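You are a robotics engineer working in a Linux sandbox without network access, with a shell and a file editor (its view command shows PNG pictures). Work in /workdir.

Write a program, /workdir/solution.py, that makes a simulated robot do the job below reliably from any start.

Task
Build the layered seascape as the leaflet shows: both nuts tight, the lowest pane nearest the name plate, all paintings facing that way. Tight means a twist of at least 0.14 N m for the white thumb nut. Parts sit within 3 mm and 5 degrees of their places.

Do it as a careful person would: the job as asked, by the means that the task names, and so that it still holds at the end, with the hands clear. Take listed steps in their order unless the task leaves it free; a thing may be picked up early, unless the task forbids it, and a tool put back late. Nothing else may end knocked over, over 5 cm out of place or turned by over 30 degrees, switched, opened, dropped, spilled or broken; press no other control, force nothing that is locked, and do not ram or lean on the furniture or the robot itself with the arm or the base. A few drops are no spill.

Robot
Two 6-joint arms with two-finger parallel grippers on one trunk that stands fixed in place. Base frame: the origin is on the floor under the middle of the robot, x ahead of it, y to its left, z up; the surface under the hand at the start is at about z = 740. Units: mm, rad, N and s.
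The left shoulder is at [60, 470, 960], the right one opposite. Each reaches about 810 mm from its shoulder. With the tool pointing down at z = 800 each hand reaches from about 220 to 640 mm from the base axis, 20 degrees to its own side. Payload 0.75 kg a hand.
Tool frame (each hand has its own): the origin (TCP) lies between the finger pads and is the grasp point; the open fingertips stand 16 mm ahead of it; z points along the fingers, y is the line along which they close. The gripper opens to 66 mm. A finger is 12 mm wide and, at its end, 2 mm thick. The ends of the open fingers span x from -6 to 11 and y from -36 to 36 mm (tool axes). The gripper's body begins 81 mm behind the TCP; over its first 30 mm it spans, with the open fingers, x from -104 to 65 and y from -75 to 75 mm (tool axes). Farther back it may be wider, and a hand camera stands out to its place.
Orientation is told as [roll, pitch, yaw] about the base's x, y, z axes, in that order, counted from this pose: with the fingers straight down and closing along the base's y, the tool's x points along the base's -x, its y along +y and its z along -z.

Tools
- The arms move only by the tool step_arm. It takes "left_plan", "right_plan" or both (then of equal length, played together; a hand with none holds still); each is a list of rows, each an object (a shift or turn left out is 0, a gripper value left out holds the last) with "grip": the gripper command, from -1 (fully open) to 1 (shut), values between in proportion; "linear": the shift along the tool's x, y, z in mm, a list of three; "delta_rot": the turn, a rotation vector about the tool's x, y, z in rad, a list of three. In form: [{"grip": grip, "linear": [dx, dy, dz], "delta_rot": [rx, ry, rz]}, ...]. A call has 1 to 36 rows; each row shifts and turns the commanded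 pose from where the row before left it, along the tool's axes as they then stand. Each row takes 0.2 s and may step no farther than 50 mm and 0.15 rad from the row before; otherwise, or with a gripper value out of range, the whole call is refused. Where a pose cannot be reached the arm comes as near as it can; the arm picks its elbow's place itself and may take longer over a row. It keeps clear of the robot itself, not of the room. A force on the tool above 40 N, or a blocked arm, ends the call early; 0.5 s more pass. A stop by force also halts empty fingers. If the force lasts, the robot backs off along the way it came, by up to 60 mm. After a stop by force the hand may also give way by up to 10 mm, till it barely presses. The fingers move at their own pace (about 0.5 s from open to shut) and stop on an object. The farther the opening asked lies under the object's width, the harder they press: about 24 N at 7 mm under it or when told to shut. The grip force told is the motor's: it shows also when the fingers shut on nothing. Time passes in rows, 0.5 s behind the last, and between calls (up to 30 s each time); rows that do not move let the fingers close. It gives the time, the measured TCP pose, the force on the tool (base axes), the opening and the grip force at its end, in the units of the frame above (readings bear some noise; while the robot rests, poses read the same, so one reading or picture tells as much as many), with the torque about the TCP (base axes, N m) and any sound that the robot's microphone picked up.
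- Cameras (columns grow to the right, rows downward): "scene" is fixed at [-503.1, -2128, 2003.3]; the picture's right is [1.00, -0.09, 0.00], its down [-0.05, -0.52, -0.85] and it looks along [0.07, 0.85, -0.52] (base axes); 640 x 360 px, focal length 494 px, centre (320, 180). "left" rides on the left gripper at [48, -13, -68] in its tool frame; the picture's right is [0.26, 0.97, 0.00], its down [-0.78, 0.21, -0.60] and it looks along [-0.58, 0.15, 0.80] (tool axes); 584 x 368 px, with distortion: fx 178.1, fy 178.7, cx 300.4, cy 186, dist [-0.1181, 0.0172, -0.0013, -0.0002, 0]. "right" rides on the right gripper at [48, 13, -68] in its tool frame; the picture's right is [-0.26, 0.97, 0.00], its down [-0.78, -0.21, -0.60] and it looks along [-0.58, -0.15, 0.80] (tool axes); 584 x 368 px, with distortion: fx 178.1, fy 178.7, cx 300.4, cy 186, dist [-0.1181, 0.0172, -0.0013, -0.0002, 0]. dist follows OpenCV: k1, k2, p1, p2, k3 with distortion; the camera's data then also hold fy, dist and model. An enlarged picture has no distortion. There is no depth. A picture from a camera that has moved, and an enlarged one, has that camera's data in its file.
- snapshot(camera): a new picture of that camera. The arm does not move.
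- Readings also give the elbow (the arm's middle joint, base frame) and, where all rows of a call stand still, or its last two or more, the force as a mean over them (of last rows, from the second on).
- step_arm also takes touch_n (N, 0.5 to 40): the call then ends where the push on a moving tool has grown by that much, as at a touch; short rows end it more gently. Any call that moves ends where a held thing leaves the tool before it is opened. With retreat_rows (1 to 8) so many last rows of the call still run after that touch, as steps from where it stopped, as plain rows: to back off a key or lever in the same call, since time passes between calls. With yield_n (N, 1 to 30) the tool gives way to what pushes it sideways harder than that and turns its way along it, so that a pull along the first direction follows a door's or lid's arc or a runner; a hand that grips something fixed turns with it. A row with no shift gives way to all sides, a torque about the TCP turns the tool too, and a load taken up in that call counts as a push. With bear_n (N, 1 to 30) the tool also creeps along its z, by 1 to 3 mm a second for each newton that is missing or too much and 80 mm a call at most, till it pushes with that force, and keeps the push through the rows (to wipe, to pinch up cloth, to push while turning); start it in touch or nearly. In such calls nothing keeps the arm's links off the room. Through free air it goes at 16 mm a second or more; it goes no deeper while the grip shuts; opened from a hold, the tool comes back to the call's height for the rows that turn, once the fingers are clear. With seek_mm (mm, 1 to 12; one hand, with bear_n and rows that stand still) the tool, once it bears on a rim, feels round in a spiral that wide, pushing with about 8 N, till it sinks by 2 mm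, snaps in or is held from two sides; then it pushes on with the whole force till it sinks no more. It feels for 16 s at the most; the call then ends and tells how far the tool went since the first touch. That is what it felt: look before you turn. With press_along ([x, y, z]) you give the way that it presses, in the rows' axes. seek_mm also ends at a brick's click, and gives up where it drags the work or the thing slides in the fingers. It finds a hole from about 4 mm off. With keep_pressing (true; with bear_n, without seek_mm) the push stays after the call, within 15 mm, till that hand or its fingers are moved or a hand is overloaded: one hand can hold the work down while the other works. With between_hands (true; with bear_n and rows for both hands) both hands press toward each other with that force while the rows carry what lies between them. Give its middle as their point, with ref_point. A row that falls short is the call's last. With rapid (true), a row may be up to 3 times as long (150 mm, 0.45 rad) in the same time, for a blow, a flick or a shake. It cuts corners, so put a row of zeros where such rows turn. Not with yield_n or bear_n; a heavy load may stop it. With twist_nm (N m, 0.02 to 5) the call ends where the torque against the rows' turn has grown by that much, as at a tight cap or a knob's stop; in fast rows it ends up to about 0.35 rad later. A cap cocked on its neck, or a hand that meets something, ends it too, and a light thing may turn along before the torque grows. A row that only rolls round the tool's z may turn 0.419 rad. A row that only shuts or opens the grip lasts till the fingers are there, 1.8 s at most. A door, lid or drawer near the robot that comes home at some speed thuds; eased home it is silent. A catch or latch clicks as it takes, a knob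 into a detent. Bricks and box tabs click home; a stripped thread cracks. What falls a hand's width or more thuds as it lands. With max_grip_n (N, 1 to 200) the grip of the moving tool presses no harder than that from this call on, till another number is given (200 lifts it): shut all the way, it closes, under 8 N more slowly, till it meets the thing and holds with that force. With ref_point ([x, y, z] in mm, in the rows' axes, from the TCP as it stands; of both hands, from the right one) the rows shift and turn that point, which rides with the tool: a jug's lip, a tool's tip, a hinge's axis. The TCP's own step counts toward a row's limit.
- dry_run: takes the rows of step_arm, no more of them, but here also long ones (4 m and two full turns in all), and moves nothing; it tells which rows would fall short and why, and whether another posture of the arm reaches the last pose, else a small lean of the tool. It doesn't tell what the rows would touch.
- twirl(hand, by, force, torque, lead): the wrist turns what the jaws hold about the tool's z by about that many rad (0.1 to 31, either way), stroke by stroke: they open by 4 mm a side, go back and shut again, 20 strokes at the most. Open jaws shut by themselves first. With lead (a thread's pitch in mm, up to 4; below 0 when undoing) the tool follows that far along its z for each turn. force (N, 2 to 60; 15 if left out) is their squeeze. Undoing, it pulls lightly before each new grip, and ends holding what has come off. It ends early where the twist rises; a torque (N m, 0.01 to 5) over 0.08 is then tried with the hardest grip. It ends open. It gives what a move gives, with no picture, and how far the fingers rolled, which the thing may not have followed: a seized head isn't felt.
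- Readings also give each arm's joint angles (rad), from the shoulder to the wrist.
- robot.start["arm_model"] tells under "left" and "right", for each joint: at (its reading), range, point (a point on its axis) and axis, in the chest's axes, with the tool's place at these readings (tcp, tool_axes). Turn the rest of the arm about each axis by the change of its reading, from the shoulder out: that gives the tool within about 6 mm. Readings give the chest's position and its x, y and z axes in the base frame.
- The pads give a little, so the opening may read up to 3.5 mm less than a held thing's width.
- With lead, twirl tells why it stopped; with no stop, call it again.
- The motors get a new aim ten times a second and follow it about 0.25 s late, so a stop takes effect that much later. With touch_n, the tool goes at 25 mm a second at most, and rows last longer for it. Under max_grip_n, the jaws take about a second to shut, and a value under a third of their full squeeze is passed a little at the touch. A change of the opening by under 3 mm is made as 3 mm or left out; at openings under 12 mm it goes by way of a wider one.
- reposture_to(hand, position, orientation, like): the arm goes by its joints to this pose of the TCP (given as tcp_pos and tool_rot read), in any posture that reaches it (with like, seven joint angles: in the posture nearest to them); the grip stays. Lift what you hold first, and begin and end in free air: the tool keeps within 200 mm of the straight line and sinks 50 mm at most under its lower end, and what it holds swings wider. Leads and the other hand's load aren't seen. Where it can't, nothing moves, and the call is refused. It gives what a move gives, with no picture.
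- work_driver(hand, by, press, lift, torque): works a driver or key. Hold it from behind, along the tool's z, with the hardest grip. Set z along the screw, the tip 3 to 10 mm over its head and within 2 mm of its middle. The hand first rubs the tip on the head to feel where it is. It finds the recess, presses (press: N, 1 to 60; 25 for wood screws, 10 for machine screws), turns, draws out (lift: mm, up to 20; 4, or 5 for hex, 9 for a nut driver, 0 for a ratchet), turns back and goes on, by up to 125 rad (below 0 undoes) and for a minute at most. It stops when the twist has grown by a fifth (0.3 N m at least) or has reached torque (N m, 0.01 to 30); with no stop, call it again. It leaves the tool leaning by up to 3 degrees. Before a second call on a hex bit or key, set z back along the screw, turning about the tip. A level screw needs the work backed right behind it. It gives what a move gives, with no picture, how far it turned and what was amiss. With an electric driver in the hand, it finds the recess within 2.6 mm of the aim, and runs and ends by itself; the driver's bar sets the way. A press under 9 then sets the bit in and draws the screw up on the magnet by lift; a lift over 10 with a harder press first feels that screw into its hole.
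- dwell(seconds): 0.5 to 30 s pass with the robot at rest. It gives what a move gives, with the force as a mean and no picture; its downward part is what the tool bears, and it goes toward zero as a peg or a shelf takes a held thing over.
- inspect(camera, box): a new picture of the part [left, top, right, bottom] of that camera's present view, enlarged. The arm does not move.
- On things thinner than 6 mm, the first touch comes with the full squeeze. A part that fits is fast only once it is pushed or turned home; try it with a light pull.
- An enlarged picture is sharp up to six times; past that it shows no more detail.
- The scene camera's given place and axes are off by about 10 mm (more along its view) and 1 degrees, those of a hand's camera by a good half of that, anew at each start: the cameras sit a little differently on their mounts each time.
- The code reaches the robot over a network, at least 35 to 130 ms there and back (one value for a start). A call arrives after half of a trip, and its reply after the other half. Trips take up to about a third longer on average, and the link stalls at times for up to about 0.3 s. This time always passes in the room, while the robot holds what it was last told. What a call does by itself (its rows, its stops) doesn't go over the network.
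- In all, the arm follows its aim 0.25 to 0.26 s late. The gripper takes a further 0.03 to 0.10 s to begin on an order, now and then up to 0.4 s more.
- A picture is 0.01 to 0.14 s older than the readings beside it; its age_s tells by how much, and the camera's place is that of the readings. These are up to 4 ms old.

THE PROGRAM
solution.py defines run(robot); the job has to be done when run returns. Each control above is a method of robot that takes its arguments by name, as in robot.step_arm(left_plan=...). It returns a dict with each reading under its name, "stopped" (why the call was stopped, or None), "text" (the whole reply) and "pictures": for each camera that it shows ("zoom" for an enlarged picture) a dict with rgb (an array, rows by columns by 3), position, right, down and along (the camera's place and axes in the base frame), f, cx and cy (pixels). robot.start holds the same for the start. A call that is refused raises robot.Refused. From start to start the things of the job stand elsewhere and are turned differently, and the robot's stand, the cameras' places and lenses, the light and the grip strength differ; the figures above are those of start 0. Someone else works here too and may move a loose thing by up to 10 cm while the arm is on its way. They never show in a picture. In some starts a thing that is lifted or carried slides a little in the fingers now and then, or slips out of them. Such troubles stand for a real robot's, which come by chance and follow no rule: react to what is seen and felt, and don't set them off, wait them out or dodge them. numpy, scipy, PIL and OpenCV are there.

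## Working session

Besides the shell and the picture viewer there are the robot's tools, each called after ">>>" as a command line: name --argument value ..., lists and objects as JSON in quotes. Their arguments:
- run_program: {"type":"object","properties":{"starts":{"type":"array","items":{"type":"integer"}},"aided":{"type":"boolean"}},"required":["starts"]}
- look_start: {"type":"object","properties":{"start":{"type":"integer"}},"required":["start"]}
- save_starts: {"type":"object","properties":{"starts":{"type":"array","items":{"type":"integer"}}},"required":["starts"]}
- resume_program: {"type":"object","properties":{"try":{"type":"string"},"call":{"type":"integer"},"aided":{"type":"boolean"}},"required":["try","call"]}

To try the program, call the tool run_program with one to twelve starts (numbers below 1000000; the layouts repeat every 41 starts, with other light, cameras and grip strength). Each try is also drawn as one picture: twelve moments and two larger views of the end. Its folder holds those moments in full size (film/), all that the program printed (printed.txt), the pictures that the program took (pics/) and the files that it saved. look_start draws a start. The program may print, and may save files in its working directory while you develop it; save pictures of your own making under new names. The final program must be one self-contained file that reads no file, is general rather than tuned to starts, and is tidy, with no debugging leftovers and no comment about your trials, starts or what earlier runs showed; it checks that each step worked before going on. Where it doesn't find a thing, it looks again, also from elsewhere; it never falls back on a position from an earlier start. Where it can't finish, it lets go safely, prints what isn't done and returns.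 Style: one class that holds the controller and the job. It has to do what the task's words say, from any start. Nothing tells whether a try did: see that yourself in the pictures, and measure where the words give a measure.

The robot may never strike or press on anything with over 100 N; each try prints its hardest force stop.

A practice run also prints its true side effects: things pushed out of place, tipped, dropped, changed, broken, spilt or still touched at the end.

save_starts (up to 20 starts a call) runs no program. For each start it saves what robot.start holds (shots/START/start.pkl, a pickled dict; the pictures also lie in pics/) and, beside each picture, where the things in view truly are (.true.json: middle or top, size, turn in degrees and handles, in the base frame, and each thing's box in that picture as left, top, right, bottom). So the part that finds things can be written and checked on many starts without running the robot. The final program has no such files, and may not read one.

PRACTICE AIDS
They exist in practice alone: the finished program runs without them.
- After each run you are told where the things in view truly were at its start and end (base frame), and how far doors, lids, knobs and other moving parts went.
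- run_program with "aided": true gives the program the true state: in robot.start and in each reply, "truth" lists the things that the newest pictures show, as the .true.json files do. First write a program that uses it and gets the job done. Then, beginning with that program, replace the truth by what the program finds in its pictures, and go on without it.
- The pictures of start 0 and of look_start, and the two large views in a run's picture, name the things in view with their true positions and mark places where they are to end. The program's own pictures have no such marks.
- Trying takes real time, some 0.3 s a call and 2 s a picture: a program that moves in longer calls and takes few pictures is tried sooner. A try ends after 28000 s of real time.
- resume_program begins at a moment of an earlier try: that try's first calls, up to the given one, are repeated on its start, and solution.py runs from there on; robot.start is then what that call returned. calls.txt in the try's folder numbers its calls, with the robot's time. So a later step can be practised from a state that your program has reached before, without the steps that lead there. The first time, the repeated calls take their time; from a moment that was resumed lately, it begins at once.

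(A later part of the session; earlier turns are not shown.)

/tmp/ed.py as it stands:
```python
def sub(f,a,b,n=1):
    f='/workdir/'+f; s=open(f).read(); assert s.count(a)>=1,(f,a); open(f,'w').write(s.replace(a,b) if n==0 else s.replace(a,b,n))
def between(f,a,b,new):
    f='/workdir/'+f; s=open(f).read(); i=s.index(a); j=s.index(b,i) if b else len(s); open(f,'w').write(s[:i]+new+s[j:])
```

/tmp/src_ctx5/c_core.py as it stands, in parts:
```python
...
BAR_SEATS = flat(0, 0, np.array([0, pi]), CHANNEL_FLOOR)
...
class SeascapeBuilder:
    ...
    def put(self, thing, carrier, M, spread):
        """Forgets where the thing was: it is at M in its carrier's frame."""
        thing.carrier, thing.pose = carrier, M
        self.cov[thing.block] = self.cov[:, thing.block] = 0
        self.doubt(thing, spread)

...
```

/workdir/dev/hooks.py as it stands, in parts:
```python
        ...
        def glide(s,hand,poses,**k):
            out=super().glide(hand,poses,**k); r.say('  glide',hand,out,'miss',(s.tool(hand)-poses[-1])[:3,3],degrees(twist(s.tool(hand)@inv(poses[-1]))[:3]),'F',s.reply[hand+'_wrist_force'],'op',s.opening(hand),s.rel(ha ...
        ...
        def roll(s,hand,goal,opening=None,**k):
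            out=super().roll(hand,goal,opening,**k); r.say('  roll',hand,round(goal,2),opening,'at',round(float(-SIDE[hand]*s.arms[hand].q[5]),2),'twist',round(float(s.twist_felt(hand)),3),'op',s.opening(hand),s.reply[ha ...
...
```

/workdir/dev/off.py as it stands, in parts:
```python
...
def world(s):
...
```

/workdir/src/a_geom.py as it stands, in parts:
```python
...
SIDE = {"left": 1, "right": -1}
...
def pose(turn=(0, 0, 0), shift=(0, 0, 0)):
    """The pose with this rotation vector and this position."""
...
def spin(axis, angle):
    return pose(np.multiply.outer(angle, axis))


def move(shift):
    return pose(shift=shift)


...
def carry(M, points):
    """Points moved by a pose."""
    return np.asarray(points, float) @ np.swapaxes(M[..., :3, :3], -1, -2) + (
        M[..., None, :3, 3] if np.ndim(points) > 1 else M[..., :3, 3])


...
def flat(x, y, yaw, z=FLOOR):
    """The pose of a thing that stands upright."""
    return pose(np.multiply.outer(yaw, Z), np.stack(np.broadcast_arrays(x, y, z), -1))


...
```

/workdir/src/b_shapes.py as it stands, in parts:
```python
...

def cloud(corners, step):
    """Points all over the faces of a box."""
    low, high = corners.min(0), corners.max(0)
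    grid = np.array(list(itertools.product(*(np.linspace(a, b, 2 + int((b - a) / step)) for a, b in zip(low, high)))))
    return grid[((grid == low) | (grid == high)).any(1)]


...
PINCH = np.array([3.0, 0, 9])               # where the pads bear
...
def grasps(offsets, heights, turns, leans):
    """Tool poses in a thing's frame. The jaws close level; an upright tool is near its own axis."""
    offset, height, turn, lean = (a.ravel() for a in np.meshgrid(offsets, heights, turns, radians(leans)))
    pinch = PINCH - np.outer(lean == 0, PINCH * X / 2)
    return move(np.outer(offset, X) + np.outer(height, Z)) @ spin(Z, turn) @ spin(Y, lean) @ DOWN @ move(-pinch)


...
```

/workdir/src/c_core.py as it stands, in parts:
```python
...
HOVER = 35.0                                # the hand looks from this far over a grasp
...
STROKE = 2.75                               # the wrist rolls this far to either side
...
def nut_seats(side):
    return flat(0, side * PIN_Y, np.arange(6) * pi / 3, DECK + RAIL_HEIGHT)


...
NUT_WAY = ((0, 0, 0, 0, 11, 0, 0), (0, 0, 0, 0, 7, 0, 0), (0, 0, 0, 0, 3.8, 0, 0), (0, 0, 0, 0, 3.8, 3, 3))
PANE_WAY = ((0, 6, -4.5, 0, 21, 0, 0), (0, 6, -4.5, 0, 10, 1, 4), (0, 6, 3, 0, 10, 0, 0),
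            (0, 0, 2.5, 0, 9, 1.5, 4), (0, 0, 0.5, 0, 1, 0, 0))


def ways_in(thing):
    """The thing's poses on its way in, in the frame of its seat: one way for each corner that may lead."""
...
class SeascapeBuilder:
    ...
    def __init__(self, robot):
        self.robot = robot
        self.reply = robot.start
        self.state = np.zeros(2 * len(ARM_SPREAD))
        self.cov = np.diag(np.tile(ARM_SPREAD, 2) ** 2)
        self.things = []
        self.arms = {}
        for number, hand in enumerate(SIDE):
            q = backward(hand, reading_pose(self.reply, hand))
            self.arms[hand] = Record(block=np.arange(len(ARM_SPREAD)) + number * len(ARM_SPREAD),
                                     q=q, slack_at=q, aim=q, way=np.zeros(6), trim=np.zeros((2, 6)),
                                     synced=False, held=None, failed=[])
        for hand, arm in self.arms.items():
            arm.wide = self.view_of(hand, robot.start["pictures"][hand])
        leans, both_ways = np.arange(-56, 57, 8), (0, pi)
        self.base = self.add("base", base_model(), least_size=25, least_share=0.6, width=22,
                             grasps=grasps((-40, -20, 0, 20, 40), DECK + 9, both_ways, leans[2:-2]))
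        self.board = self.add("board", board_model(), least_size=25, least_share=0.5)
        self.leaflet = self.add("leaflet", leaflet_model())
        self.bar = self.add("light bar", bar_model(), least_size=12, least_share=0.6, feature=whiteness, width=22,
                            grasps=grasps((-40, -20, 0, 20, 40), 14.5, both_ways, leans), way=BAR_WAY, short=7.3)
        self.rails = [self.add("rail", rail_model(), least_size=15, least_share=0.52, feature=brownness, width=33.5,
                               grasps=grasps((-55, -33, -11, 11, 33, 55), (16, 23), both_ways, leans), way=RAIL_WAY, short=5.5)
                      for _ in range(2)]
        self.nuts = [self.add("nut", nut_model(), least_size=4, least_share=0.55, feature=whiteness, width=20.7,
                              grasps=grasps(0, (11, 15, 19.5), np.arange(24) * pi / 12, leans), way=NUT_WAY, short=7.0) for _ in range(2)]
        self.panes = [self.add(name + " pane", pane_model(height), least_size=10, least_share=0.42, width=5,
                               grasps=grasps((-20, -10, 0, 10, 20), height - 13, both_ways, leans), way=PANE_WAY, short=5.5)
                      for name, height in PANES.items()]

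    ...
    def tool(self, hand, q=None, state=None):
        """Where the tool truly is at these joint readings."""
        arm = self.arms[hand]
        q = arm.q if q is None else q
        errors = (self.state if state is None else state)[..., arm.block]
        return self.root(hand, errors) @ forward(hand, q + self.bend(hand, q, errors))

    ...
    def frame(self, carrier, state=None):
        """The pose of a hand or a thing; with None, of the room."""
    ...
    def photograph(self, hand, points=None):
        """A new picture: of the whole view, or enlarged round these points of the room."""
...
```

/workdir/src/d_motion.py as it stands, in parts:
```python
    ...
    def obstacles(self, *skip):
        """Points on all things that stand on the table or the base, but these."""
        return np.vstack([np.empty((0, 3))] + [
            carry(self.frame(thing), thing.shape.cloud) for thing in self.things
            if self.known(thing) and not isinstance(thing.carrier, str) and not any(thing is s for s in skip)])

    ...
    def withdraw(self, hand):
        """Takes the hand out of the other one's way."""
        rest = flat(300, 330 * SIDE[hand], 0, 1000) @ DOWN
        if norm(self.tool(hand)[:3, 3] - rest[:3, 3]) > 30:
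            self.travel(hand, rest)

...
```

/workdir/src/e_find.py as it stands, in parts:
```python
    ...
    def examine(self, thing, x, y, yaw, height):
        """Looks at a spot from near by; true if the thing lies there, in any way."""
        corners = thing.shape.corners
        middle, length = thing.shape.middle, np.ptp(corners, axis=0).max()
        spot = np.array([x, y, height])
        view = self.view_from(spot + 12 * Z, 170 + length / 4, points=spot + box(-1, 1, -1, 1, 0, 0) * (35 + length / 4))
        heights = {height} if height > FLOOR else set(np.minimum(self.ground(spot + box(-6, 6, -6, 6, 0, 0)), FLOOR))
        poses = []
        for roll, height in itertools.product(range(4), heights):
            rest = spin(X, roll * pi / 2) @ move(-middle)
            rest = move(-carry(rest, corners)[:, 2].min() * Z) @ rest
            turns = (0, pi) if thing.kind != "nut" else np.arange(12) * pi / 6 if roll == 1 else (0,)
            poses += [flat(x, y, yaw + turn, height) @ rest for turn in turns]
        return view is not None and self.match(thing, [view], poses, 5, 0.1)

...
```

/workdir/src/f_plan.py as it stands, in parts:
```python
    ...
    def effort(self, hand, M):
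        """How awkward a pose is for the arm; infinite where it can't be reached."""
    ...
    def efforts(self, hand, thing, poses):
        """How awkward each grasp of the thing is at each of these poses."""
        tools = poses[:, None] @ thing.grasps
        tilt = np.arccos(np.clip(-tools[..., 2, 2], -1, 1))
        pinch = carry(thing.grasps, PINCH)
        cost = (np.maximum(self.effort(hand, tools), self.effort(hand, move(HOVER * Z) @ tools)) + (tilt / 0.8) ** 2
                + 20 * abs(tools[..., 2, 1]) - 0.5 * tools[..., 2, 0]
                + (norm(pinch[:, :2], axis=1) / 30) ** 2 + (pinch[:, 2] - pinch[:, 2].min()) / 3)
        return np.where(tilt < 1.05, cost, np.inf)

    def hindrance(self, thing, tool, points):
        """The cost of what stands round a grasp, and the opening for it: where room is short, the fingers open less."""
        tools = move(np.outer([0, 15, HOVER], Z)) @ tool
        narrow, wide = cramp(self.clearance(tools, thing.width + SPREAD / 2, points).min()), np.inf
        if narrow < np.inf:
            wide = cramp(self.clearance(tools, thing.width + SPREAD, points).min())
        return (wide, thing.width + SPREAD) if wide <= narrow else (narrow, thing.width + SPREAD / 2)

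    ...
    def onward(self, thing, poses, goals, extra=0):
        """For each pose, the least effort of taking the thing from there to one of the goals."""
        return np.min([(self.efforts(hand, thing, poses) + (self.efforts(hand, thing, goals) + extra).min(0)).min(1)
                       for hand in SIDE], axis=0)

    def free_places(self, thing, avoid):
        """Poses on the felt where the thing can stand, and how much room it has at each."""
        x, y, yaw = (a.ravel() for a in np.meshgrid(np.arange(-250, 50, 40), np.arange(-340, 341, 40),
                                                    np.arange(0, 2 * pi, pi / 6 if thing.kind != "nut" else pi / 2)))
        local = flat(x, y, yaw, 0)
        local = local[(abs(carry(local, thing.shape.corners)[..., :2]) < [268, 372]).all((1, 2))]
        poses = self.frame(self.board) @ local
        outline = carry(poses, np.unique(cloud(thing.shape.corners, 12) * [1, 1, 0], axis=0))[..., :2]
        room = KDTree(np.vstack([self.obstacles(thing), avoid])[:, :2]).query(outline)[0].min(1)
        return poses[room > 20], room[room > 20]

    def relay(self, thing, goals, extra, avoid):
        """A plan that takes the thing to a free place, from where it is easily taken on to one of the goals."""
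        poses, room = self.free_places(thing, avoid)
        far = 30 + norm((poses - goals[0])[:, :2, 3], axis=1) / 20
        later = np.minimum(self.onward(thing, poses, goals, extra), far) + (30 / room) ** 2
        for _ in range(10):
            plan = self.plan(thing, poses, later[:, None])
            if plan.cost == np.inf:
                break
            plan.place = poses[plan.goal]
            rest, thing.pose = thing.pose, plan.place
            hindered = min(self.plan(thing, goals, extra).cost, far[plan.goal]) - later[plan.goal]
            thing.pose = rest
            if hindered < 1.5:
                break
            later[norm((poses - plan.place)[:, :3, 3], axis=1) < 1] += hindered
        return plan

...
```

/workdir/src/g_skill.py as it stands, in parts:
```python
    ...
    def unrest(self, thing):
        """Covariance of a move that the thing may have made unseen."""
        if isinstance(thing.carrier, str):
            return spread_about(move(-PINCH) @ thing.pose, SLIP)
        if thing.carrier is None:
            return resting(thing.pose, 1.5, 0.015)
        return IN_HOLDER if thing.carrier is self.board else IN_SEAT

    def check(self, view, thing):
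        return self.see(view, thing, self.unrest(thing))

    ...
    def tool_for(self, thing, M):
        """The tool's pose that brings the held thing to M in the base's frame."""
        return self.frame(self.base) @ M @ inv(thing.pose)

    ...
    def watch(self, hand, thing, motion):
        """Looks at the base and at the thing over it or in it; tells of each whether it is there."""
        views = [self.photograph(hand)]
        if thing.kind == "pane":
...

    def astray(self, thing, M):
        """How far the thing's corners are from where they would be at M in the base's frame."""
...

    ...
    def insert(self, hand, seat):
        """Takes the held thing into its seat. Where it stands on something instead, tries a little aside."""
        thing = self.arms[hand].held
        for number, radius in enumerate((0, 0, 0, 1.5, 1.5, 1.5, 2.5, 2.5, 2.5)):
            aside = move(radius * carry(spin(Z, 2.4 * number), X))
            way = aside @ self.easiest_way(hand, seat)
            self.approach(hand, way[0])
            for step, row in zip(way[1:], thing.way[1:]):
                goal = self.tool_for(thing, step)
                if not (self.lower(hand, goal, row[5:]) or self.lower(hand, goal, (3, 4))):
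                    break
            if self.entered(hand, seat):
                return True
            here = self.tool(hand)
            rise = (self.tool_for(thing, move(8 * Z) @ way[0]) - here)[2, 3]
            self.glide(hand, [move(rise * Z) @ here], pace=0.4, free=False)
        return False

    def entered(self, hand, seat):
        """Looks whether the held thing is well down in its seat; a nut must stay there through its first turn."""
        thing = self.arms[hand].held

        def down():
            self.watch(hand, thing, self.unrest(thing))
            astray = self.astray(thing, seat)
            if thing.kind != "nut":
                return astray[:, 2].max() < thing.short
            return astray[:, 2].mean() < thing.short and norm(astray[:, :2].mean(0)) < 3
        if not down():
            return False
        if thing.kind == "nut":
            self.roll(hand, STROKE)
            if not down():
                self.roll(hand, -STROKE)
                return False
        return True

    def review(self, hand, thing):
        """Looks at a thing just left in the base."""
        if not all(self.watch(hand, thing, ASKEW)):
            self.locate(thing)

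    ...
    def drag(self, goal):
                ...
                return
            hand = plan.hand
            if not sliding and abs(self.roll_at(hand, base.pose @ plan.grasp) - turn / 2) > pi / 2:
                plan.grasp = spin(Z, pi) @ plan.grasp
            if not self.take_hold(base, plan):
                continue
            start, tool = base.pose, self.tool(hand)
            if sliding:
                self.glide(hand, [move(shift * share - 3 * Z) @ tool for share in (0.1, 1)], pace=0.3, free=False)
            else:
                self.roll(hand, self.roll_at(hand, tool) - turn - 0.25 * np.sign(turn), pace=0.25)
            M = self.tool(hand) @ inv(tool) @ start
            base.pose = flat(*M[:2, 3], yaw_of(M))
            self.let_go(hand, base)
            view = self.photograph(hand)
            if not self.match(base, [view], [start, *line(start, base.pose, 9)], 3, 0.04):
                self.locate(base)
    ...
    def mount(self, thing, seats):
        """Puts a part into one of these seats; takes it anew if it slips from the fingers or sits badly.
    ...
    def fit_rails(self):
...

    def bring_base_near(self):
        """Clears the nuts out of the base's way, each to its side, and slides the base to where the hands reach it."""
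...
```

```bash
cd /workdir && cat dev/hooks.py dev/j1.py dev/lg.sh dev/sum.sh; ls runs | tail -12; cat /tmp/ed.py
```

```text
def traced(r):
    class T(SeascapeBuilder):
        def see(s, view, thing, motion=None):
            s.fits=[]; c0=inv(s.camera(view))@s.frame(thing); out=super().see(view,thing,motion); c1=inv(s.camera(view))@s.frame(thing)
            r.say('  see',thing.name,out,' '.join(f'{f.share:.2f}/{f.size:.0f}/{f.surprise:.1f}' if f else '-' for f in s.fits),'moved',pp(inv(c0)@c1),'pose',pp(thing.pose))
            if SHOW and out is not None: s.draw(view,thing)
            return out
        def draw(s,view,thing):
            if not hasattr(view,'ov'): view.ov=cv2.resize(view.image.clip(0,255).astype(np.uint8),None,fx=2,fy=2,interpolation=cv2.INTER_CUBIC); view.n=getattr(view,'n',r.n)
            e=visible_edges(view,thing.shape,inv(s.camera(view))@s.frame(thing),s.lens(view),s.blockers(view,thing))
            if e is not None:
                for a in (e.pixels+.5)*2-.5: cv2.circle(view.ov,tuple(int(round(v*4)) for v in a),3,(255,0,255),-1,cv2.LINE_AA,2)
            cv2.imwrite(f'ov{view.n:03d}.jpg',view.ov[...,::-1])
        def photograph(s,*a,**k):
            v=super().photograph(*a,**k); v.n=r.n; s.tell(); return v
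        def tell(s):
            old=s.__dict__.setdefault('told',set())
            for t in r.log[-1][2].get('truth') or []:
                key=f"{t['name']} {t['centre']} yaw {t.get('yaw')} z {t.get('foot_top_z')} "+' '.join(f'{k}={v}' for k,v in t.items() if k not in('name','centre','yaw','foot_top_z','size','box','handles','boxes'))
                if key not in old: old.add(key); r.say('    TRUE',key[:200])
        def sight(s,*a,**k):
            f=super().sight(*a,**k); s.__dict__.setdefault('fits',[]).append(f); return f
        def glide(s,hand,poses,**k):
            out=super().glide(hand,poses,**k); r.say('  glide',hand,out,'miss',(s.tool(hand)-poses[-1])[:3,3],degrees(twist(s.tool(hand)@inv(poses[-1]))[:3]),'F',s.reply[hand+'_wrist_force'],'op',s.opening(hand),s.rel(hand)); return out
        def rel(s,hand):
            t=s.arms[hand].held
            return '' if t is None or not s.known(s.base) else 'in base '+pp(inv(s.frame(s.base))@s.frame(t))
        def travel(s,hand,goal,grip=None):
            out=super().travel(hand,goal,grip); r.say(' travel',hand,out,goal[:3,3],'miss',(s.tool(hand)-goal)[:3,3]); return out
        def grip(s,hand,opening):
            super().grip(hand,opening); r.say('  grip',hand,opening,'->',s.opening(hand),s.reply[hand+'_grasp_force'])
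        def roll(s,hand,goal,opening=None,**k):
            out=super().roll(hand,goal,opening,**k); r.say('  roll',hand,round(goal,2),opening,'at',round(float(-SIDE[hand]*s.arms[hand].q[5]),2),'twist',round(float(s.twist_felt(hand)),3),'op',s.opening(hand),s.reply[hand+'_grasp_force'],'F',s.reply[hand+'_wrist_force'],'tool',carry(inv(s.frame(s.base)),s.tool(hand)[:3,3])); return out
        def plan(s,thing,*a,**k):
            p=super().plan(thing,*a,**k); r.say('PLAN',thing.name,p.cost<1e9 and (p.hand,int(p.goal),round(float(p.cost),1),p.opening,pp(p.grasp@DOWN))); return p
        def survey(s):
            s.surveys=getattr(s,'surveys',0)+1
            if s.surveys>MAXSURVEY: raise KeyboardInterrupt('dev survey limit')
            return super().survey()
        def mark(s,name):
            r.limit=s.reply['t']+STEPLIMIT
            d={k:v for k,v in s.__dict__.items() if k not in('robot','fits')}
            d['reply']={k:v for k,v in s.reply.items() if k!='pictures'}
            pickle.dump({k:v for k,v in _plain(d).items()},open(f'ck_{name}.pkl','wb')); r.say('MARK',name,'t',s.reply['t'])
    for name in ('pick','insert','release','locate','examine','match','find_name_plate','fetch','mount','drag','screw','review','post_watcher','set_down','home','stage','take_hold','entered','tighten','recover','search','make_way'):
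        if hasattr(SeascapeBuilder,name):
            def wrap_(name=name,f=getattr(SeascapeBuilder,name)):
                def g(s,*a,**k):
                    r.say(name.upper(),*[getattr(x,'name',x) for x in a if isinstance(x,str) or hasattr(x,'name')]); out=f(s,*a,**k)
                    r.say(name.upper(),'->',pp(out) if isinstance(out,np.ndarray) and out.shape==(4,4) else out if isinstance(out,(bool,np.bool_,type(None))) else '..'); return out
                return g
            setattr(T,name,wrap_())
    return T(r)
SHOW=True; MAXSURVEY=2; STEPLIMIT=480
FEATS={'whiteness':whiteness,'brownness':brownness}
def _plain(d):
    import copy
    d=copy.deepcopy(d)
    for t in d['things']:
        if hasattr(t,'feature'): t.feature=t.feature.__name__
    return d
def restore(B,path):
    d=pickle.load(open(path,'rb')); fresh=[dict(vars(t)) for t in B.things]; reply=B.reply
    B.__dict__.update(d); B.reply=reply
    for t,f in zip(B.things,fresh): t.__dict__.update({k:v for k,v in f.items() if k not in('pose','carrier')})
STEPS=[('found',lambda B:B.find_all()),('bar',lambda B:B.mount(B.bar,BAR_SEATS)),('rails',lambda B:B.fit_rails()),('near',lambda B:B.bring_base_near()),('nuts',lambda B:B.fit_nuts())]+[
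  (n,lambda B,k=k:B.mount(B.panes[k],pane_seat(k)[None])) for k,n in enumerate(PANES)]
def run(robot):
    import json,os
    r=Rec(robot); cfg=json.load(open('/workdir/cfg.json')); names=[n for n,_ in STEPS]; first=0
    try:
        if cfg.get('from'):
            r.start={**r.start,'pictures':pickle.load(open('/workdir/shots/0/start.pkl','rb'))['pictures']}
        B=traced(r)
        if cfg.get('from'):
            restore(B,f"/workdir/runs/{cfg['try']}/ck_{cfg['from']}.pkl"); first=names.index(cfg['from'])+1
        r.limit=r.start['t']+STEPLIMIT
        for n,f in STEPS[first:names.index(cfg.get('to','sunset'))+1]: f(B); B.mark(n)
        for h in SIDE: B.withdraw(h)
    except (Exception,KeyboardInterrupt): traceback.print_exc(limit=-2); r.say(traceback.format_exc())
    finally: r.save()
#!/bin/sh
# lg.sh RUN FROM TO [pattern to drop]
awk -v a=$2 -v b=$3 '$1>=a && $1<=b' /workdir/runs/$1/log.txt | grep -v "${4:-TRUE}" | grep -v "  TEXT stopped" | sed -E 's/(miss \[[^]]*\]) \[[^]]*\]/\1/; s/ +/ /g; s/; the commanded.*//' | cut -c1-170
#!/bin/sh
# one line per run: steps with tries
for d in /workdir/runs/$1_*; do printf "%s: " $(basename $d | sed 's/.*start//'); awk '/ MARK /{printf "%s@%d ", $3, $1} /ENTERED -> False/{printf "x"} /ENTERED -> True/{printf "+"} / RECOVER [a-z]/{printf "R(%d)",$1} / LOCATE [a-z]/{printf "L%s(%d)",substr($3,1,2),$1} /STOPPED/{printf "S(%d)",$1} /out of reach/{printf "O(%d)",$1} /SET_DOWN [a-z]/{printf "d"} /TAKE_HOLD -> False/{printf "t"} /SCREW -> False/{printf "N(%d)",$1} /SCREW -> True/{printf "n"}' $d/log.txt; echo; done
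022_start60
022_start65
022_start78
022_start79
023_start100
023_start119
023_start120
023_start82
023_start83
023_start84
023_start87
023_start91
def sub(f,a,b,n=1):
    f='/workdir/'+f; s=open(f).read(); assert s.count(a)>=1,(f,a); open(f,'w').write(s.replace(a,b) if n==0 else s.replace(a,b,n))
def between(f,a,b,new):
    f='/workdir/'+f; s=open(f).read(); i=s.index(a); j=s.index(b,i) if b else len(s); open(f,'w').write(s[:i]+new+s[j:])
```

```bash
cd /workdir && sh dev/sum.sh 023; grep -n "ENTERED\|glide\|roll" runs/023_start100/log.txt | awk -F: '{print $2}' | awk '$1>=195 && $1<=260' | sed -E 's/(miss \[[^]]*\]) \[[^]]*\]/\1/; s/ +/ /g' | cut -c1-190 | head -70
```

```text
100: found@47 +bar@70 d++rails@132 near@176 xxxxxxxxxdS(279)S(281)S(282)S(283)Lnu(286)
119: found@46 +bar@69 ++rails@114 dnear@261 +n+nnuts@389 +sand@415 +surf@442 +wave@470 xxxxx+O(570)S(580)Lbo(582)tLbo(594)tx+O(635)xLba(663)
120: found@46 +bar@67 ++rails@111 dnear@138 +n+nnuts@287 +sand@313 +surf@341 +wave@368 xxxxx+O(463)Lbo(466)Lbo(474)tLbo(479)tLbo(484)tLbo(489)tLbo(494)tLbo(499)tLbo(504)tLbo(509)tLbo(514)t
82: found@47 +bar@70 d++rails@130 dnear@158 +n+nnuts@317 +sand@344 +surf@371 +wave@398 xxxxxxLba(506)
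83: found@48 +bar@71 +d+rails@131 near@142 +n+nnuts@307 +sand@334 +surf@361 +wave@388 +boat@416 +lighthouse@443 +hill@471 +sunset@498 
84: found@48 +bar@71 ++rails@115 ddnear@247 S(256)R(256)Lnu(258)
87: found@47 +bar@70 +S(100)R(100)Lra(102)+rails@126 dnear@177 +n+nnuts@308 +sand@334 +surf@361 S(370)R(370)Lwa(372)+wave@401 xxx+boat@468 xxxxxxxxxdLli(607)
91: found@46 +bar@67 Lra(70)t++rails@125 ddnear@179 +n+nnuts@334 +sand@361 +surf@388 x+wave@429 xxxxxxxxxdO(581)Lbo(583)Lbo(591)tLbo(598)tLbo(603)tLbo(608)tLbo(613)tLbo(624)tLbo(629)tLbo(634)tLbo(639)t
195 ENTERED -> False
196 glide left True miss [0.73 0.18 0.61] F [-0.7, 0.3, -8.1] op 18.7 in base (5.0,72.6,67.6|0.1,-0.2,118.8)
199 glide left True miss [-0.04 0.69 -0.58] F [3.4, -4.0, 4.8] op 18.7 in base (-0.3,72.3,65.4|0.3,-0.0,118.7)
201 glide left True miss [-0.16 0.33 -1.34] F [-0.2, 0.1, 3.8] op 18.7 in base (-0.3,72.0,57.6|0.4,-0.1,118.6)
202 glide left True miss [ 0.09 -0.03 0.78] F [2.6, -2.8, 8.1] op 18.7 in base (0.0,71.7,55.8|0.3,-0.2,118.5)
203 glide left True miss [ 0.39 -0.26 3.77] F [8.1, -10.7, 13.6] op 18.7 in base (0.5,71.4,55.6|-0.1,-0.1,118.5)
204 ENTERED left
205 ENTERED -> False
206 glide left True miss [0.5 0.57 2.12] F [1.9, -3.2, -7.6] op 18.7 in base (2.1,70.9,69.1|-0.7,0.1,118.9)
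209 glide left True miss [ 0.06 -0.02 0.35] F [2.7, -2.6, 5.1] op 18.7 in base (0.2,71.5,66.4|-0.4,0.0,118.6)
211 glide left True miss [-1.22 1.36 -1.76] F [-3.8, 4.0, 2.6] op 18.7 in base (-1.6,72.9,57.2|0.5,-0.2,118.6)
212 glide left True miss [-0.96 1. 0.45] F [-1.6, 4.2, 7.5] op 18.7 in base (-1.3,72.6,55.4|0.6,-0.2,118.6)
213 glide left True miss [-0.79 0.6 3.65] F [-6.9, 10.7, 7.5] op 18.7 in base (-1.0,72.2,55.4|0.4,-0.1,118.6)
215 ENTERED left
216 ENTERED -> False
217 glide left True miss [0.79 0.66 0.93] F [0.2, -2.0, -7.6] op 18.7 in base (1.6,70.1,68.0|-0.7,0.2,118.7)
220 glide left True miss [ 1.05 -0.54 1.2 ] F [3.0, -3.5, 6.4] op 18.7 in base (2.1,72.5,67.2|-0.1,-0.2,118.6)
222 glide left True miss [-0.25 0.15 0.81] F [3.4, -3.3, 5.2] op 18.7 in base (0.7,72.9,59.8|-0.2,-0.1,118.6)
223 glide left True miss [-0.07 0.16 0.71] F [-5.9, 5.9, 5.3] op 18.7 in base (0.7,72.9,55.7|0.2,0.1,118.5)
224 glide left True miss [0.02 0.05 3.83] F [-1.3, 3.7, 10.7] op 18.7 in base (0.9,72.8,55.6|0.1,0.1,118.5)
225 ENTERED left
226 ENTERED -> False
227 glide left True miss [-0.18 0.06 1.26] F [-0.9, 0.3, -7.8] op 18.7 in base (0.7,71.6,68.3|-0.4,0.1,118.3)
230 glide left True miss [-1.5 0.08 0.35] F [1.5, -1.7, 5.5] op 18.7 in base (-2.9,71.2,66.4|-0.0,-0.2,118.4)
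232 glide left True miss [-1.59 0.55 -2.56] F [-8.7, 8.9, 2.0] op 18.7 in base (-3.2,71.6,56.4|0.1,-0.0,118.6)
233 glide left True miss [-0.81 0.3 0.61] F [-12.6, 13.4, 3.8] op 18.7 in base (-2.4,71.5,55.6|0.2,-0.0,118.8)
234 glide left True miss [ 0. -0.8 3.75] F [-8.3, 9.8, 6.2] op 18.7 in base (-1.2,70.5,55.6|-0.3,0.0,118.9)
235 ENTERED left
236 ENTERED -> False
237 glide left True miss [-0.06 0.43 0.49] F [-0.6, 0.3, -7.9] op 18.7 in base (0.2,72.1,67.5|-0.2,0.0,118.8)
240 glide left True miss [-0.47 1.09 -2.24] F [-2.3, 3.0, 3.7] op 18.7 in base (0.4,71.9,63.7|0.7,-0.0,118.7)
242 glide left True miss [ 1.14 -0.43 0.07] F [1.5, -1.3, 5.3] op 18.7 in base (2.4,70.6,59.1|0.1,0.0,119.0)
243 glide left True miss [ 0.41 -0.62 0.78] F [0.8, -0.6, 6.4] op 18.7 in base (1.8,70.3,55.8|0.1,-0.0,118.8)
244 glide left True miss [ 0.59 -0.74 3.92] F [-1.8, 2.5, 10.8] op 18.7 in base (2.0,70.2,55.7|0.0,-0.1,118.8)
245 ENTERED left
246 ENTERED -> False
247 glide left True miss [ 0.1 -0.37 -0.2 ] F [-0.2, 1.3, -8.6] op 18.7 in base (3.3,68.1,66.8|-0.9,0.1,118.5)
250 glide left True miss [-0.14 0.05 0.33] F [0.1, -3.6, 5.3] op 18.7 in base (-0.8,74.0,66.3|-0.2,0.1,118.7)
252 glide left True miss [0.07 0.24 0.44] F [0.6, -0.5, 3.9] op 18.7 in base (-0.6,74.3,59.4|-0.1,-0.1,118.6)
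253 glide left True miss [0.53 0.16 0.65] F [-2.0, 2.9, 6.7] op 18.7 in base (-0.1,74.3,55.6|-0.1,-0.1,118.7)
254 glide left True miss [ 0.9 -0.24 3.75] F [-2.4, 1.4, 9.6] op 18.7 in base (0.3,73.9,55.6|-0.2,0.0,118.6)
256 ENTERED left
257 ENTERED -> False
258 glide left True miss [ 0.17 -0.51 -0.23] F [0.1, 0.5, -7.9] op 18.7 in base (3.9,71.7,66.7|0.5,-0.6,117.4)
```

```bash
cd /workdir && sh dev/lg.sh 023_start100 259 284 'TRUE\|see base' | cut -c1-150 | tail -42
```

```text
259 travel left True [395.73 60.2 847.63] miss [0.93 0.26 0.58]
260 see nut False 0.35/32/0.2 0.35/32/0.2 0.31/30/0.6 moved (0.0,0.0,0.0|-0.0,-0.0,0.0) pose (2.3,0.0,22.9|-0.0,-179.9,-0.0)
261 glide left True miss [-0.59 0.02 0.24] F [2.5, -2.2, 6.6] op 18.7 in base (-1.7,69.3,66.2|-0.0,0.1,118.6)
262 see nut False 0.32/32/0.6 0.34/32/0.3 0.35/31/0.8 moved (0.0,0.0,0.0|0.0,-0.0,0.0) pose (2.3,0.0,22.9|-0.0,-179.9,-0.0)
263 glide left True miss [ 0.14 -0.23 -0.36] F [1.2, -0.3, 4.9] op 18.7 in base (-1.0,69.2,58.6|0.1,-0.0,118.5)
264 glide left True miss [ 0.45 -0.47 0.65] F [3.4, -2.8, 8.0] op 18.7 in base (-0.6,69.0,55.6|-0.0,0.1,118.6)
265 glide left True miss [ 0.77 -0.73 3.78] F [1.6, -0.8, 12.5] op 18.7 in base (-0.2,68.7,55.6|-0.2,0.0,118.6)
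266 ENTERED left
267 see nut False 0.33/32/0.2 0.33/32/0.2 0.32/31/0.6 moved (0.0,-0.0,0.0|-0.0,0.0,-0.0) pose (2.3,0.0,22.9|-0.0,-179.9,-0.0)
267 ENTERED -> False
268 glide left True miss [-0.08 0.42 -1.6 ] F [-0.6, 1.6, -7.3] op 18.7 in base (0.7,67.9,65.4|-0.5,-0.2,118.7)
269 travel left True [398.62 63.91 847.52] miss [ 0.41 0.19 -1.75]
270 see nut False 0.31/32/0.3 0.31/32/0.2 0.28/30/0.5 moved (0.0,0.0,0.0|0.0,0.0,-0.0) pose (2.3,0.0,22.9|-0.0,-179.9,-0.0)
271 glide left True miss [0.59 0.09 0.75] F [2.8, -2.8, 5.4] op 18.7 in base (2.9,72.6,66.7|-0.0,-0.0,118.5)
272 see nut False 0.26/32/0.3 0.28/31/0.5 0.29/34/0.5 moved (0.0,-0.0,0.0|-0.0,0.0,-0.0) pose (2.3,0.0,22.9|-0.0,-179.9,-0.0)
273 glide left True miss [ 0.09 -0.09 0.87] F [3.2, -1.9, 5.9] op 18.7 in base (2.5,72.4,59.9|0.1,-0.1,118.5)
274 glide left True miss [ 0.62 -0.07 0.13] F [3.3, -2.5, 5.9] op 18.7 in base (3.0,72.5,55.1|0.0,-0.2,118.5)
275 glide left True miss [ 0.36 -0.03 1.45] F [9.5, -8.3, 13.7] op 18.7 in base (2.8,72.5,53.2|-0.0,-0.2,118.7)
276 ENTERED left
277 see nut False 0.36/32/0.3 0.37/32/0.3 0.39/31/0.6 moved (-0.0,-0.0,0.0|-0.0,-0.0,0.0) pose (2.3,0.0,22.9|-0.0,-179.9,-0.0)
277 ENTERED -> False
278 glide left True miss [-1.98 0.62 -9.45] F [-0.8, 0.3, -14.5] op 18.7 in base (1.5,72.7,57.5|0.8,-0.6,118.2)
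278 INSERT -> False
278 SET_DOWN left
279 STOPPED step_arm stopped in row 26 (left hand): the force on the tool passed its limit at 54 N (the readings are from after the stop)
279 TEXT stops so far: 1, the hardest at 54 N
279 travel left False [397.22 332.97 798.87] miss [ 4.6 5.17 28.93]
280 see nut False 0.27/31/0.2 0.27/32/0.8 0.33/35/1.3 moved (0.0,0.0,0.0|0.0,-0.0,0.0) pose (2.3,0.0,22.9|-0.0,-179.9,-0.0)
281 STOPPED step_arm stopped in row 4 (left hand): the force on the tool passed its limit at 49 N (the readings are from after the stop)
281 TEXT stops so far: 2, the hardest at 54 N
281 glide left False miss [ 4.65 5.42 40.71] F [-5.1, 2.2, 0.7] op 18.0 in base (-38.8,346.1,56.8|1.0,-1.0,7.4)
282 STOPPED step_arm stopped in row 4 (left hand): the force on the tool passed its limit at 58 N (the readings are from after the stop)
282 TEXT stops so far: 3, the hardest at 58 N
282 glide left False miss [ 5.9 5.22 55.76] F [-3.1, 0.7, -3.1] op 18.0 in base (-37.2,346.4,57.3|1.4,-2.1,5.6)
283 STOPPED step_arm stopped in row 6 (left hand): the force on the tool passed its limit at 47 N (the readings are from after the stop)
283 TEXT stops so far: 4, the hardest at 58 N
283 RELEASE left nut
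284 TEXT stops so far: 4, the hardest at 58 N
284 grip left 36.7 -> 36.3 0.0
```

```bash
cd /workdir && cat > /tmp/e1.py <<'EOF'
exec(open('/tmp/ed.py').read())
sub('src/c_core.py','''            (0, 0, 2.5, 0, 9, 1.5, 4), (0, 0, 0.5, 0, 1, 0, 0))
''','''            (0, 0, 2.5, 0, 9, 1.5, 4), (0, 0, 0.5, 0, 1, 0, 0))
BETWEEN_NUTS_WAY = ((0, 6, -4.5, 0, 39, 0, 0), (0, 6, -4.5, 0, 28, 0, 0), (0, 6, 3.5, 0, 28, 0, 0),
                    (0, 3, 3, 0, 21, 0, 0), (0, 3, 2, 0, 10, 1, 4), (0, 0, 0.5, 0, 6, 1.5, 4), (0, 0, 0, 0, 1, 0, 0))
''')
sub('src/c_core.py','''way=PANE_WAY, short=5.5)''','''
                               way=BETWEEN_NUTS_WAY if name == "boat" else PANE_WAY, short=5.5)''')
sub('src/c_core.py','''grasps=grasps(0, (11, 15, 19.5), np.arange(24) * pi / 12, leans), way=NUT_WAY, short=7.0) for _ in range(2)]''',
'''grasps=np.vstack([grasps(0, (11, 15, 19.5), all_round, leans), grasps(0, 11, all_round, from_below)]),
                              way=NUT_WAY, short=10.5) for _ in range(2)]''')
sub('src/c_core.py','''        leans, both_ways = np.arange(-56, 57, 8), (0, pi)
''','''        leans, from_below = np.arange(-56, 57, 8), np.outer((1, -1), np.arange(75, 151, 15))
        both_ways, all_round = (0, pi), np.arange(24) * pi / 12
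''')
between('src/g_skill.py','''            here = self.tool(hand)
            rise =''','''    def review(''','''            here = self.tool(hand)
            lifted = move((self.tool_for(thing, move(8 * Z) @ way[0]) - here)[2, 3] * Z) @ here
            self.glide(hand, [lifted], pace=0.4, free=False)
            if (lifted - self.tool(hand))[2, 3] > 6:
                self.glide(hand, [here], pace=0.4, free=False)
                return True
        return False

    def entered(self, hand, seat):
        """Looks whether the held thing is well down in its seat."""
        thing = self.arms[hand].held
        self.watch(hand, thing, self.unrest(thing))
        return self.astray(thing, seat)[:, 2].max() < thing.short and (thing.kind != "nut" or self.start_thread(hand))

    def start_thread(self, hand):
        """Gives the held nut its first turn; true if the stud then holds it against a push from the side."""
        self.roll(hand, STROKE)
        turned, base = self.tool(hand), self.frame(self.base)
        self.glide(hand, [move(-2 * Z) @ turned @ move(9 * Y)], pace=0.4, free=False)
        self.check(self.photograph(hand), self.base)
        gone = inv(self.frame(self.base)) @ self.tool(hand) - inv(base) @ turned
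        self.glide(hand, [turned], pace=0.4, free=False)
        return norm(gone[:2, 3]) < 4.5

''')
sub('src/g_skill.py','''Where it stands on something instead, tries a little aside."""''','''Where it stands on something instead, tries a little aside.

        What holds fast as it is lifted for the next try is in.
        """''')
sub('src/g_skill.py','''                self.glide(hand, [move(shift * share - 3 * Z) @ tool for share in (0.1, 1)], pace=0.3, free=False)''',
'''                shares = 0.1, 1 + 10 / max(norm(shift), 10)
                self.glide(hand, [move(shift * share - 3 * Z) @ tool for share in shares], pace=0.3, free=False)''')
between('src/f_plan.py','''        tools = poses[:, None] @ thing.grasps''','''    def hindrance(''','''        upward = (poses[:, None, 2:3] @ thing.grasps)[:, :, 0]
        usable = np.nonzero((upward[..., 2] < -0.5) & (abs(upward[..., 1]) < 0.3))
        tools, pinch = poses[usable[0]] @ thing.grasps[usable[1]], carry(thing.grasps, PINCH)
        costs = np.full(upward.shape[:2], np.inf)
        costs[usable] = (np.maximum(self.effort(hand, tools), self.effort(hand, move(HOVER * Z) @ tools))
                         + (np.arccos(np.minimum(-tools[:, 2, 2], 1)) / 0.8) ** 2
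                         + 20 * abs(tools[:, 2, 1]) - 0.5 * tools[:, 2, 0])
        return costs + (norm(pinch[:, :2], axis=1) / 30) ** 2 + (pinch[:, 2] - pinch[:, 2].min()) / 3

''')
between('src/f_plan.py','''        x, y, yaw = (a.ravel() for a in np.meshgrid(np.arange(-250, 50, 40)''','''        poses = self.frame(self.board) @ local''','''        rests = flat(0, 0, np.arange(0, 2 * pi, pi / 6 if thing.kind != "nut" else pi / 2), 0)
        if thing.kind == "nut" and self.frame(thing)[2, 2] < 0.5:
            rests = np.vstack([rests, flat(0, 0, np.arange(8) * pi / 4, 0) @ lying(thing.shape, 1)])
        x, y = (a.ravel() for a in np.meshgrid(np.arange(-250, 50, 40), np.arange(-340, 341, 40)))
        local = (flat(x, y, 0, 0)[:, None] @ rests).reshape(-1, 4, 4)
        local = local[(abs(carry(local, thing.shape.corners)[..., :2]) < [268, 372]).all((1, 2))]
''')
sub('src/f_plan.py','''        far = 30 + norm((poses - goals[0])[:, :2, 3], axis=1) / 20
        later = np.minimum(self.onward(thing, poses, goals, extra), far) + (30 / room) ** 2''','''        far = 30 + norm((poses - goals[0])[:, :2, 3], axis=1) / 20 + 30 * (poses[:, 2, 2] < 0.5)
        later = np.minimum(self.onward(thing, poses, goals, extra), far) + (30 / room) ** 2''')
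sub('src/b_shapes.py','''def cloud(corners, step):''','''def lying(shape, quarters):
    """The pose in which the shape, rolled about its x by so many quarter turns, rests over the origin."""
    rolled = spin(X, quarters * pi / 2) @ move(-shape.middle)
    return move(-carry(rolled, shape.corners)[:, 2].min() * Z) @ rolled


def cloud(corners, step):''')
sub('src/e_find.py','''            rest = spin(X, roll * pi / 2) @ move(-middle)
            rest = move(-carry(rest, corners)[:, 2].min() * Z) @ rest
''','')
sub('src/e_find.py','''height) @ rest for turn in turns]''','''height) @ lying(thing.shape, roll) for turn in turns]''')
sub('src/e_find.py','''        corners = thing.shape.corners
        middle, length = thing.shape.middle, np.ptp(corners, axis=0).max()
''','''        length = np.ptp(thing.shape.corners, axis=0).max()
''')
EOF
python3 /tmp/e1.py; cat dev/off.py
```

```text
# offline dry run of the job's logic: perfect arms and eyes
exec(open('/workdir/dev/env.py').read())
class Off(SeascapeBuilder):
    out=''; t=95; between=None; turned=0; worst=(99,''); audit=False
    def lag(s,hand,q,way): return 0*q
    def sync(s,hand): s.arms[hand].synced=True
    def photograph(s,hand,points=None): s.t+=.3; return Record(hand=hand)
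    def see(s,view,thing,motion=None): return True
    def see_fingers(s,view): pass
    def locate(s,thing): raise RuntimeError('locate '+thing.name)
    def take_hold(s,thing,plan):
        s.between=thing; s.turned=0; s.out+=f" {thing.name[:4]}:{plan.hand[0]}{plan.cost:.0f}/{degrees(np.arccos(min(1,-(s.frame(thing)@plan.grasp)[2,2]))):.0f}"; return super().take_hold(thing,plan)
    def set_down(s,hand,c,M): s.out+=f">({M[0,3]:.0f},{M[1,3]:.0f})"; super().set_down(hand,c,M)
    def screw(s,nut,seat): s.turned=5; return super().screw(nut,seat)
    def post_watcher(s,hand):
        super().post_watcher(hand); a=s.arms[OTHER[hand]]; c=(s.tool(OTHER[hand])@a.wide.mount)[:3,3]; d=carry(inv(s.base.pose),c); s.out+=f'[{d[0]:.0f},{d[1]:.0f},{d[2]:.0f}]' if os.environ.get('W') else ''
    def drag(s,goal): s.out+=f" home({goal[0,3]:.0f},{goal[1,3]:.0f})"; super().drag(goal)
    def travel(s,hand,goal,grip=None):
        s.audit=True; out=super().travel(hand,goal,grip); s.audit=False; return out
    def make_way(s,t):
        o=super().make_way(t); s.out+=' WAY'*bool(o); return o
    def match(s,*a): return True
    def fake(s,**a):
        r=dict(s.reply); r['stopped']=None; r['text']=''
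        for h in SIDE:
            if h+'_plan' not in a: continue
            M=reading_pose(r,h); P=[]
            for row in a[h+'_plan']:
                M=M@pose(row.get('delta_rot',(0,0,0)),row.get('linear',(0,0,0))); s.t+=.2; P.append(M)
                if 'grip' in row:
                    o=33*(1-row['grip']); r[h+'_opening']=max(o,s.between.width-1) if s.between is not None else o
                if not row.get('linear'): s.turned+=max(row.get('delta_rot',[0]*3)[2],0)
                q=backward(h,M)
                if stretch(h,M)>604 or (q<JOINT_LOW-.1).any() or (q>JOINT_HIGH+.1).any(): s.out+=f' !reach{stretch(h,M):.0f}{q.round(1)}' if '!reach' not in s.out[-60:] else ''
            if s.audit:
                held=s.arms[h].held; g=s.clearance(np.array(P),r[h+'_opening'],s.around(h),None if held is None else carry(held.pose,held.shape.corners)).min()
                if g<0: G=s.clearance(np.array(P),r[h+'_opening'],s.around(h),None if held is None else carry(held.pose,held.shape.corners)); s.out+=f' !gap{g:.0f}{h[0]}{"H" if held else ""}@{P[G.argmin()][:3,3].round()}{G.argmin()}/{len(G)}'
            r[h+'_tcp_pos']=M[:3,3]; r[h+'_tool_rot']=Rotation.from_matrix((M@DOWN)[:3,:3]).as_euler('xyz'); r[h+'_moment']=np.array([0,0,.25*(s.turned>40)]); s.t+=.6
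        return r
def world(s):
    d=pickle.load(open(f'/workdir/shots/{s}/start.pkl','rb')); rob=Record(start=d,Refused=ZeroDivisionError); B=Off(rob); rob.step_arm=B.fake; T={}
    for c in ('scene','left','right'):
        for t in json.load(open(f'/workdir/shots/{s}/pics/000_{c}.true.json'))['things']: T[(t['name'],tuple(t['centre']))]=t
    T=list(T.values()); get=lambda n:[t for t in T if t['name']==n]
    P=lambda t,dy=90:flat(*t['centre'][:2],radians(t['yaw']+dy),t['foot_top_z'][0])
    M=P(get('sand pane')[0])@move([200,275,0]); B.put(B.board,None,M,0); B.put(B.leaflet,B.board,LEAFLET_ON_BOARD,0)
    for p,(x,y) in zip(B.panes,HOLDERS): B.put(p,B.board,flat(x,y,-pi/2,0),0)
    B.put(B.base,None,P(get('seascape base')[0]),0); B.put(B.bar,None,P(get('light bar')[0]),0)
    for r,t in zip(B.rails,get('notched rail')): B.put(r,None,P(t,-90),0)
    for r,t in zip(B.nuts,get('white thumb nut')): B.put(r,None,P({**t,'yaw':0}),0)
    if B.nuts[1].pose is None: B.put(B.nuts[1],None,flat(*{10:(648,-262),19:(598,-303),27:(596,-297)}[s],0),0)
    if s==38: B.nuts[[n.pose[1,3]>300 for n in B.nuts].index(True)].pose=flat(386,379,pi,750.3)@spin(X,pi/2)@move(-9*Z)
    return B
def job(B):
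    B.mount(B.bar,BAR_SEATS); B.fit_rails(); B.bring_base_near(); B.fit_nuts()
    for k,p in enumerate(B.panes): B.mount(p,pane_seat(k)[None])
if __name__=='__main__':
  for s in map(int,sys.argv[1:]):
    t0=time.time(); B=world(s)
    for h in SIDE: B.withdraw(h)
    try: job(B)
    except RuntimeError as e: B.out+=' FAIL '+str(e)
    print(s,B.out,f'sim {B.t:.0f} cpu {time.time()-t0:.0f}',flush=True)
```

```bash
cd /workdir && cat > dev/off2.py <<'EOF'
src=open('/workdir/dev/off.py').read().split("if __name__")[0]; exec(src)
import copy
s=int(sys.argv[1]); rng=np.random.default_rng(s)
B=world(s)
for h in SIDE: B.withdraw(h)
B.mount(B.bar,BAR_SEATS); B.fit_rails(); B.bring_base_near()
nut=B.nuts[0]; obst=KDTree(B.obstacles(nut)[:,:2])
for k in range(int(sys.argv[2])):
    while True:
        p=carry(B.frame(B.board),[rng.uniform(-260,40),rng.uniform(-360,360),0])
        if obst.query(p[:2])[0]>14 and abs(carry(inv(B.base.pose),p)[:2]).max()>105: break
    roll=rng.choice([1,1,2]); B.put(nut,None,flat(*p[:2],rng.uniform(0,7))@lying(nut.shape,roll),0); B.out=''; t0=time.time()
    side=1 if p[1]>B.base.pose[1,3] else -1
    try: B.mount(nut,nut_seats(side))
    except RuntimeError as e: B.out+=' FAIL '+str(e)
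    print(p[:2].round(),roll,'room',round(obst.query(p[:2])[0]),B.out,f'cpu {time.time()-t0:.0f}',flush=True)
EOF
export OMP_NUM_THREADS=1; (timeout 500 python3 dev/off2.py 2 14 > /tmp/o1.txt 2>&1 &  timeout 500 python3 dev/off2.py 11 14 > /tmp/o2.txt 2>&1; wait); cat /tmp/o1.txt /tmp/o2.txt | cut -c1-200
```

```text
[ 366. -103.] 1 room 36  nut:r30/42>(458,-138) nut:r0/0>(458,-138) nut:r0/0>(458,-138) nut:r0/0>(458,-138) nut:r0/0>(458,-138) nut:r0/0>(458,-138) nut:r0/0>(458,-138) nut:r0/0>(458,-138) nut:r0/0>(458
[468. 207.] 2 room 60  FAIL no hand can take the nut to its place cpu 4
[ 305. -120.] 1 room 53  nut:r27/42>(458,-138) nut:r0/0>(458,-138) nut:r0/0>(458,-138) nut:r0/0>(458,-138) nut:r0/0>(458,-138) nut:r0/0>(458,-138) nut:r0/0>(458,-138) nut:r0/0>(458,-138) nut:r0/0>(458
[478. 379.] 1 room 23  nut:l95/21>(409,182) nut:l21/37>(338,222) nut:l0/0>(338,222) nut:l0/0>(338,222) nut:l0/0>(338,222) nut:l0/0>(338,222) nut:l0/0>(338,222) nut:l0/0>(338,222) nut:l0/0>(338,222) nu
[ 405. -183.] 1 room 44  sand:r-0/8 WAY nut:r3/42>(378,-138) nut:r0/0>(378,-138) nut:r0/0>(378,-138) nut:r0/0>(378,-138) nut:r0/0>(378,-138) nut:r0/0>(378,-138) nut:r0/0>(378,-138) nut:r0/0>(378,-138)
[555. 240.] 1 room 52  ligh:l-0/8 WAY nut:l64/30>(378,151) nut:l64/15>(378,151) nut:l64/15>(378,151) nut:l64/15>(378,151) nut:l64/15>(378,151) nut:l64/15>(378,151) nut:l64/15>(378,151) FAIL no hand ca
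[565.  21.] 1 room 59  nut:l72/30>(292,-132) nut:r3/34>(378,-138) nut:r0/0>(378,-138) nut:r0/0>(378,-138) nut:r0/0>(378,-138) nut:r0/0>(378,-138) nut:r0/0>(378,-138) nut:r0/0>(378,-138) nut:r0/0>(378,
[ 319. -173.] 2 room 26  FAIL no hand can take the nut to its place cpu 3
[547.  -3.] 1 room 64  nut:l64/34>(378,182) nut:l2/32>(298,-138) nut:r0/0>(298,-138) nut:r0/0>(298,-138) nut:r0/0>(298,-138) nut:r0/0>(298,-138) nut:r0/0>(298,-138) nut:r0/0>(298,-138) nut:r0/0>(298,-
[537.  41.] 2 room 55  FAIL no hand can take the nut to its place cpu 3
[539. -41.] 2 room 56  FAIL no hand can take the nut to its place cpu 3
[518. -25.] 2 room 36  FAIL no hand can take the nut to its place cpu 3
[294. 282.] 1 room 28  surf:l-0/8 WAY nut:l27/37>(378,262) nut:l0/0>(378,262) nut:l0/0>(378,262) nut:l0/0>(378,262) nut:l0/0>(378,262) nut:l0/0>(378,262) nut:l0/0>(378,262) nut:l0/0>(378,262) nut:l0/0
[513.  96.] 1 room 31  nut:l69/0>(378,151) nut:l64/15>(378,151) nut:l64/15>(378,151) nut:l64/15>(378,151) nut:l64/15>(378,151) nut:l64/15>(378,151) nut:l64/15>(378,151) nut:l64/15>(378,151) FAIL no ha
[ 314. -286.] 2 room 28  nut:r74/45>(426,-124) nut:r63/15>(380,-110) nut:r6/34>(421,-158) nut:r0/0>(421,-158) nut:r0/0>(421,-158) nut:r0/0>(421,-158) nut:r0/0>(421,-158) nut:r0/0>(421,-158) nut:r0/0>(
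[ 490. -178.] 2 room 59  FAIL no hand can take the nut to its place cpu 3
[522. 107.] 1 room 57  nut:l68/0>(375,152) nut:l64/15>(375,152) nut:l64/15>(375,152) nut:l64/15>(375,152) nut:l64/15>(375,152) nut:l64/15>(375,152) nut:l64/15>(375,152) nut:l64/15>(375,152) FAIL no ha
[447. 329.] 1 room 34  nut:l80/15>(384,162) nut:l36/37>(292,320) nut:l1/0>(292,320) nut:l1/0>(292,320) nut:l1/0>(292,320) nut:l1/0>(292,320) nut:l1/0>(292,320) nut:l1/0>(292,320) nut:l1/0>(292,320) nu
[355. 199.] 2 room 23  boat:l-0/8 WAY nut:l92/45>(376,130) nut:l65/15>(375,152) nut:l64/15>(375,152) nut:l64/15>(375,152) nut:l64/15>(375,152) nut:l64/15>(375,152) nut:l64/15>(375,152) FAIL no hand ca
[ 431. -178.] 2 room 61  FAIL no hand can take the nut to its place cpu 3
[558. -66.] 1 room 68  nut:r82/21>(380,-110) nut:r6/34>(421,-158) nut:r0/0>(421,-158) nut:r0/0>(421,-158) nut:r0/0>(421,-158) nut:r0/0>(421,-158) nut:r0/0>(421,-158) nut:r0/0>(421,-158) nut:r0/0>(421,
[ 350. -130.] 1 room 52  nut:r63/15>(380,-110) nut:r6/34>(421,-158) nut:r0/0>(421,-158) nut:r0/0>(421,-158) nut:r0/0>(421,-158) nut:r0/0>(421,-158) nut:r0/0>(421,-158) nut:r0/0>(421,-158) nut:r0/0>(42
[558. 127.] 2 room 65  FAIL no hand can take the nut to its place cpu 3
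[330. 338.] 1 room 22  nut:l4/50>(415,162) nut:l0/0>(415,162) nut:l0/0>(415,162) nut:l0/0>(415,162) nut:l0/0>(415,162) nut:l0/0>(415,162) nut:l0/0>(415,162) nut:l0/0>(415,162) nut:l0/0>(415,162) nut:l
[ 501. -337.] 1 room 28  nut:r24/59>(301,-160) nut:r0/0>(301,-160) nut:r0/0>(301,-160) nut:r0/0>(301,-160) nut:r0/0>(301,-160) nut:r0/0>(301,-160) nut:r0/0>(301,-160) nut:r0/0>(301,-160) nut:r0/0>(301
[ 467. -155.] 1 room 77  nut:r64/0>(380,-110) nut:r6/34>(421,-158) nut:r0/0>(421,-158) nut:r0/0>(421,-158) nut:r0/0>(421,-158) nut:r0/0>(421,-158) nut:r0/0>(421,-158) nut:r0/0>(421,-158) nut:r0/0>(421
[ 319. -255.] 1 room 23  nut:r11/42>(301,-160) nut:r0/0>(301,-160) nut:r0/0>(301,-160) nut:r0/0>(301,-160) nut:r0/0>(301,-160) nut:r0/0>(301,-160) nut:r0/0>(301,-160) nut:r0/0>(301,-160) nut:r0/0>(301
[ 433. -286.] 1 room 19  nut:r19/37>(341,-159) nut:r0/0>(341,-159) nut:r0/0>(341,-159) nut:r0/0>(341,-159) nut:r0/0>(341,-159) nut:r0/0>(341,-159) nut:r0/0>(341,-159) nut:r0/0>(341,-159) nut:r0/0>(341
```

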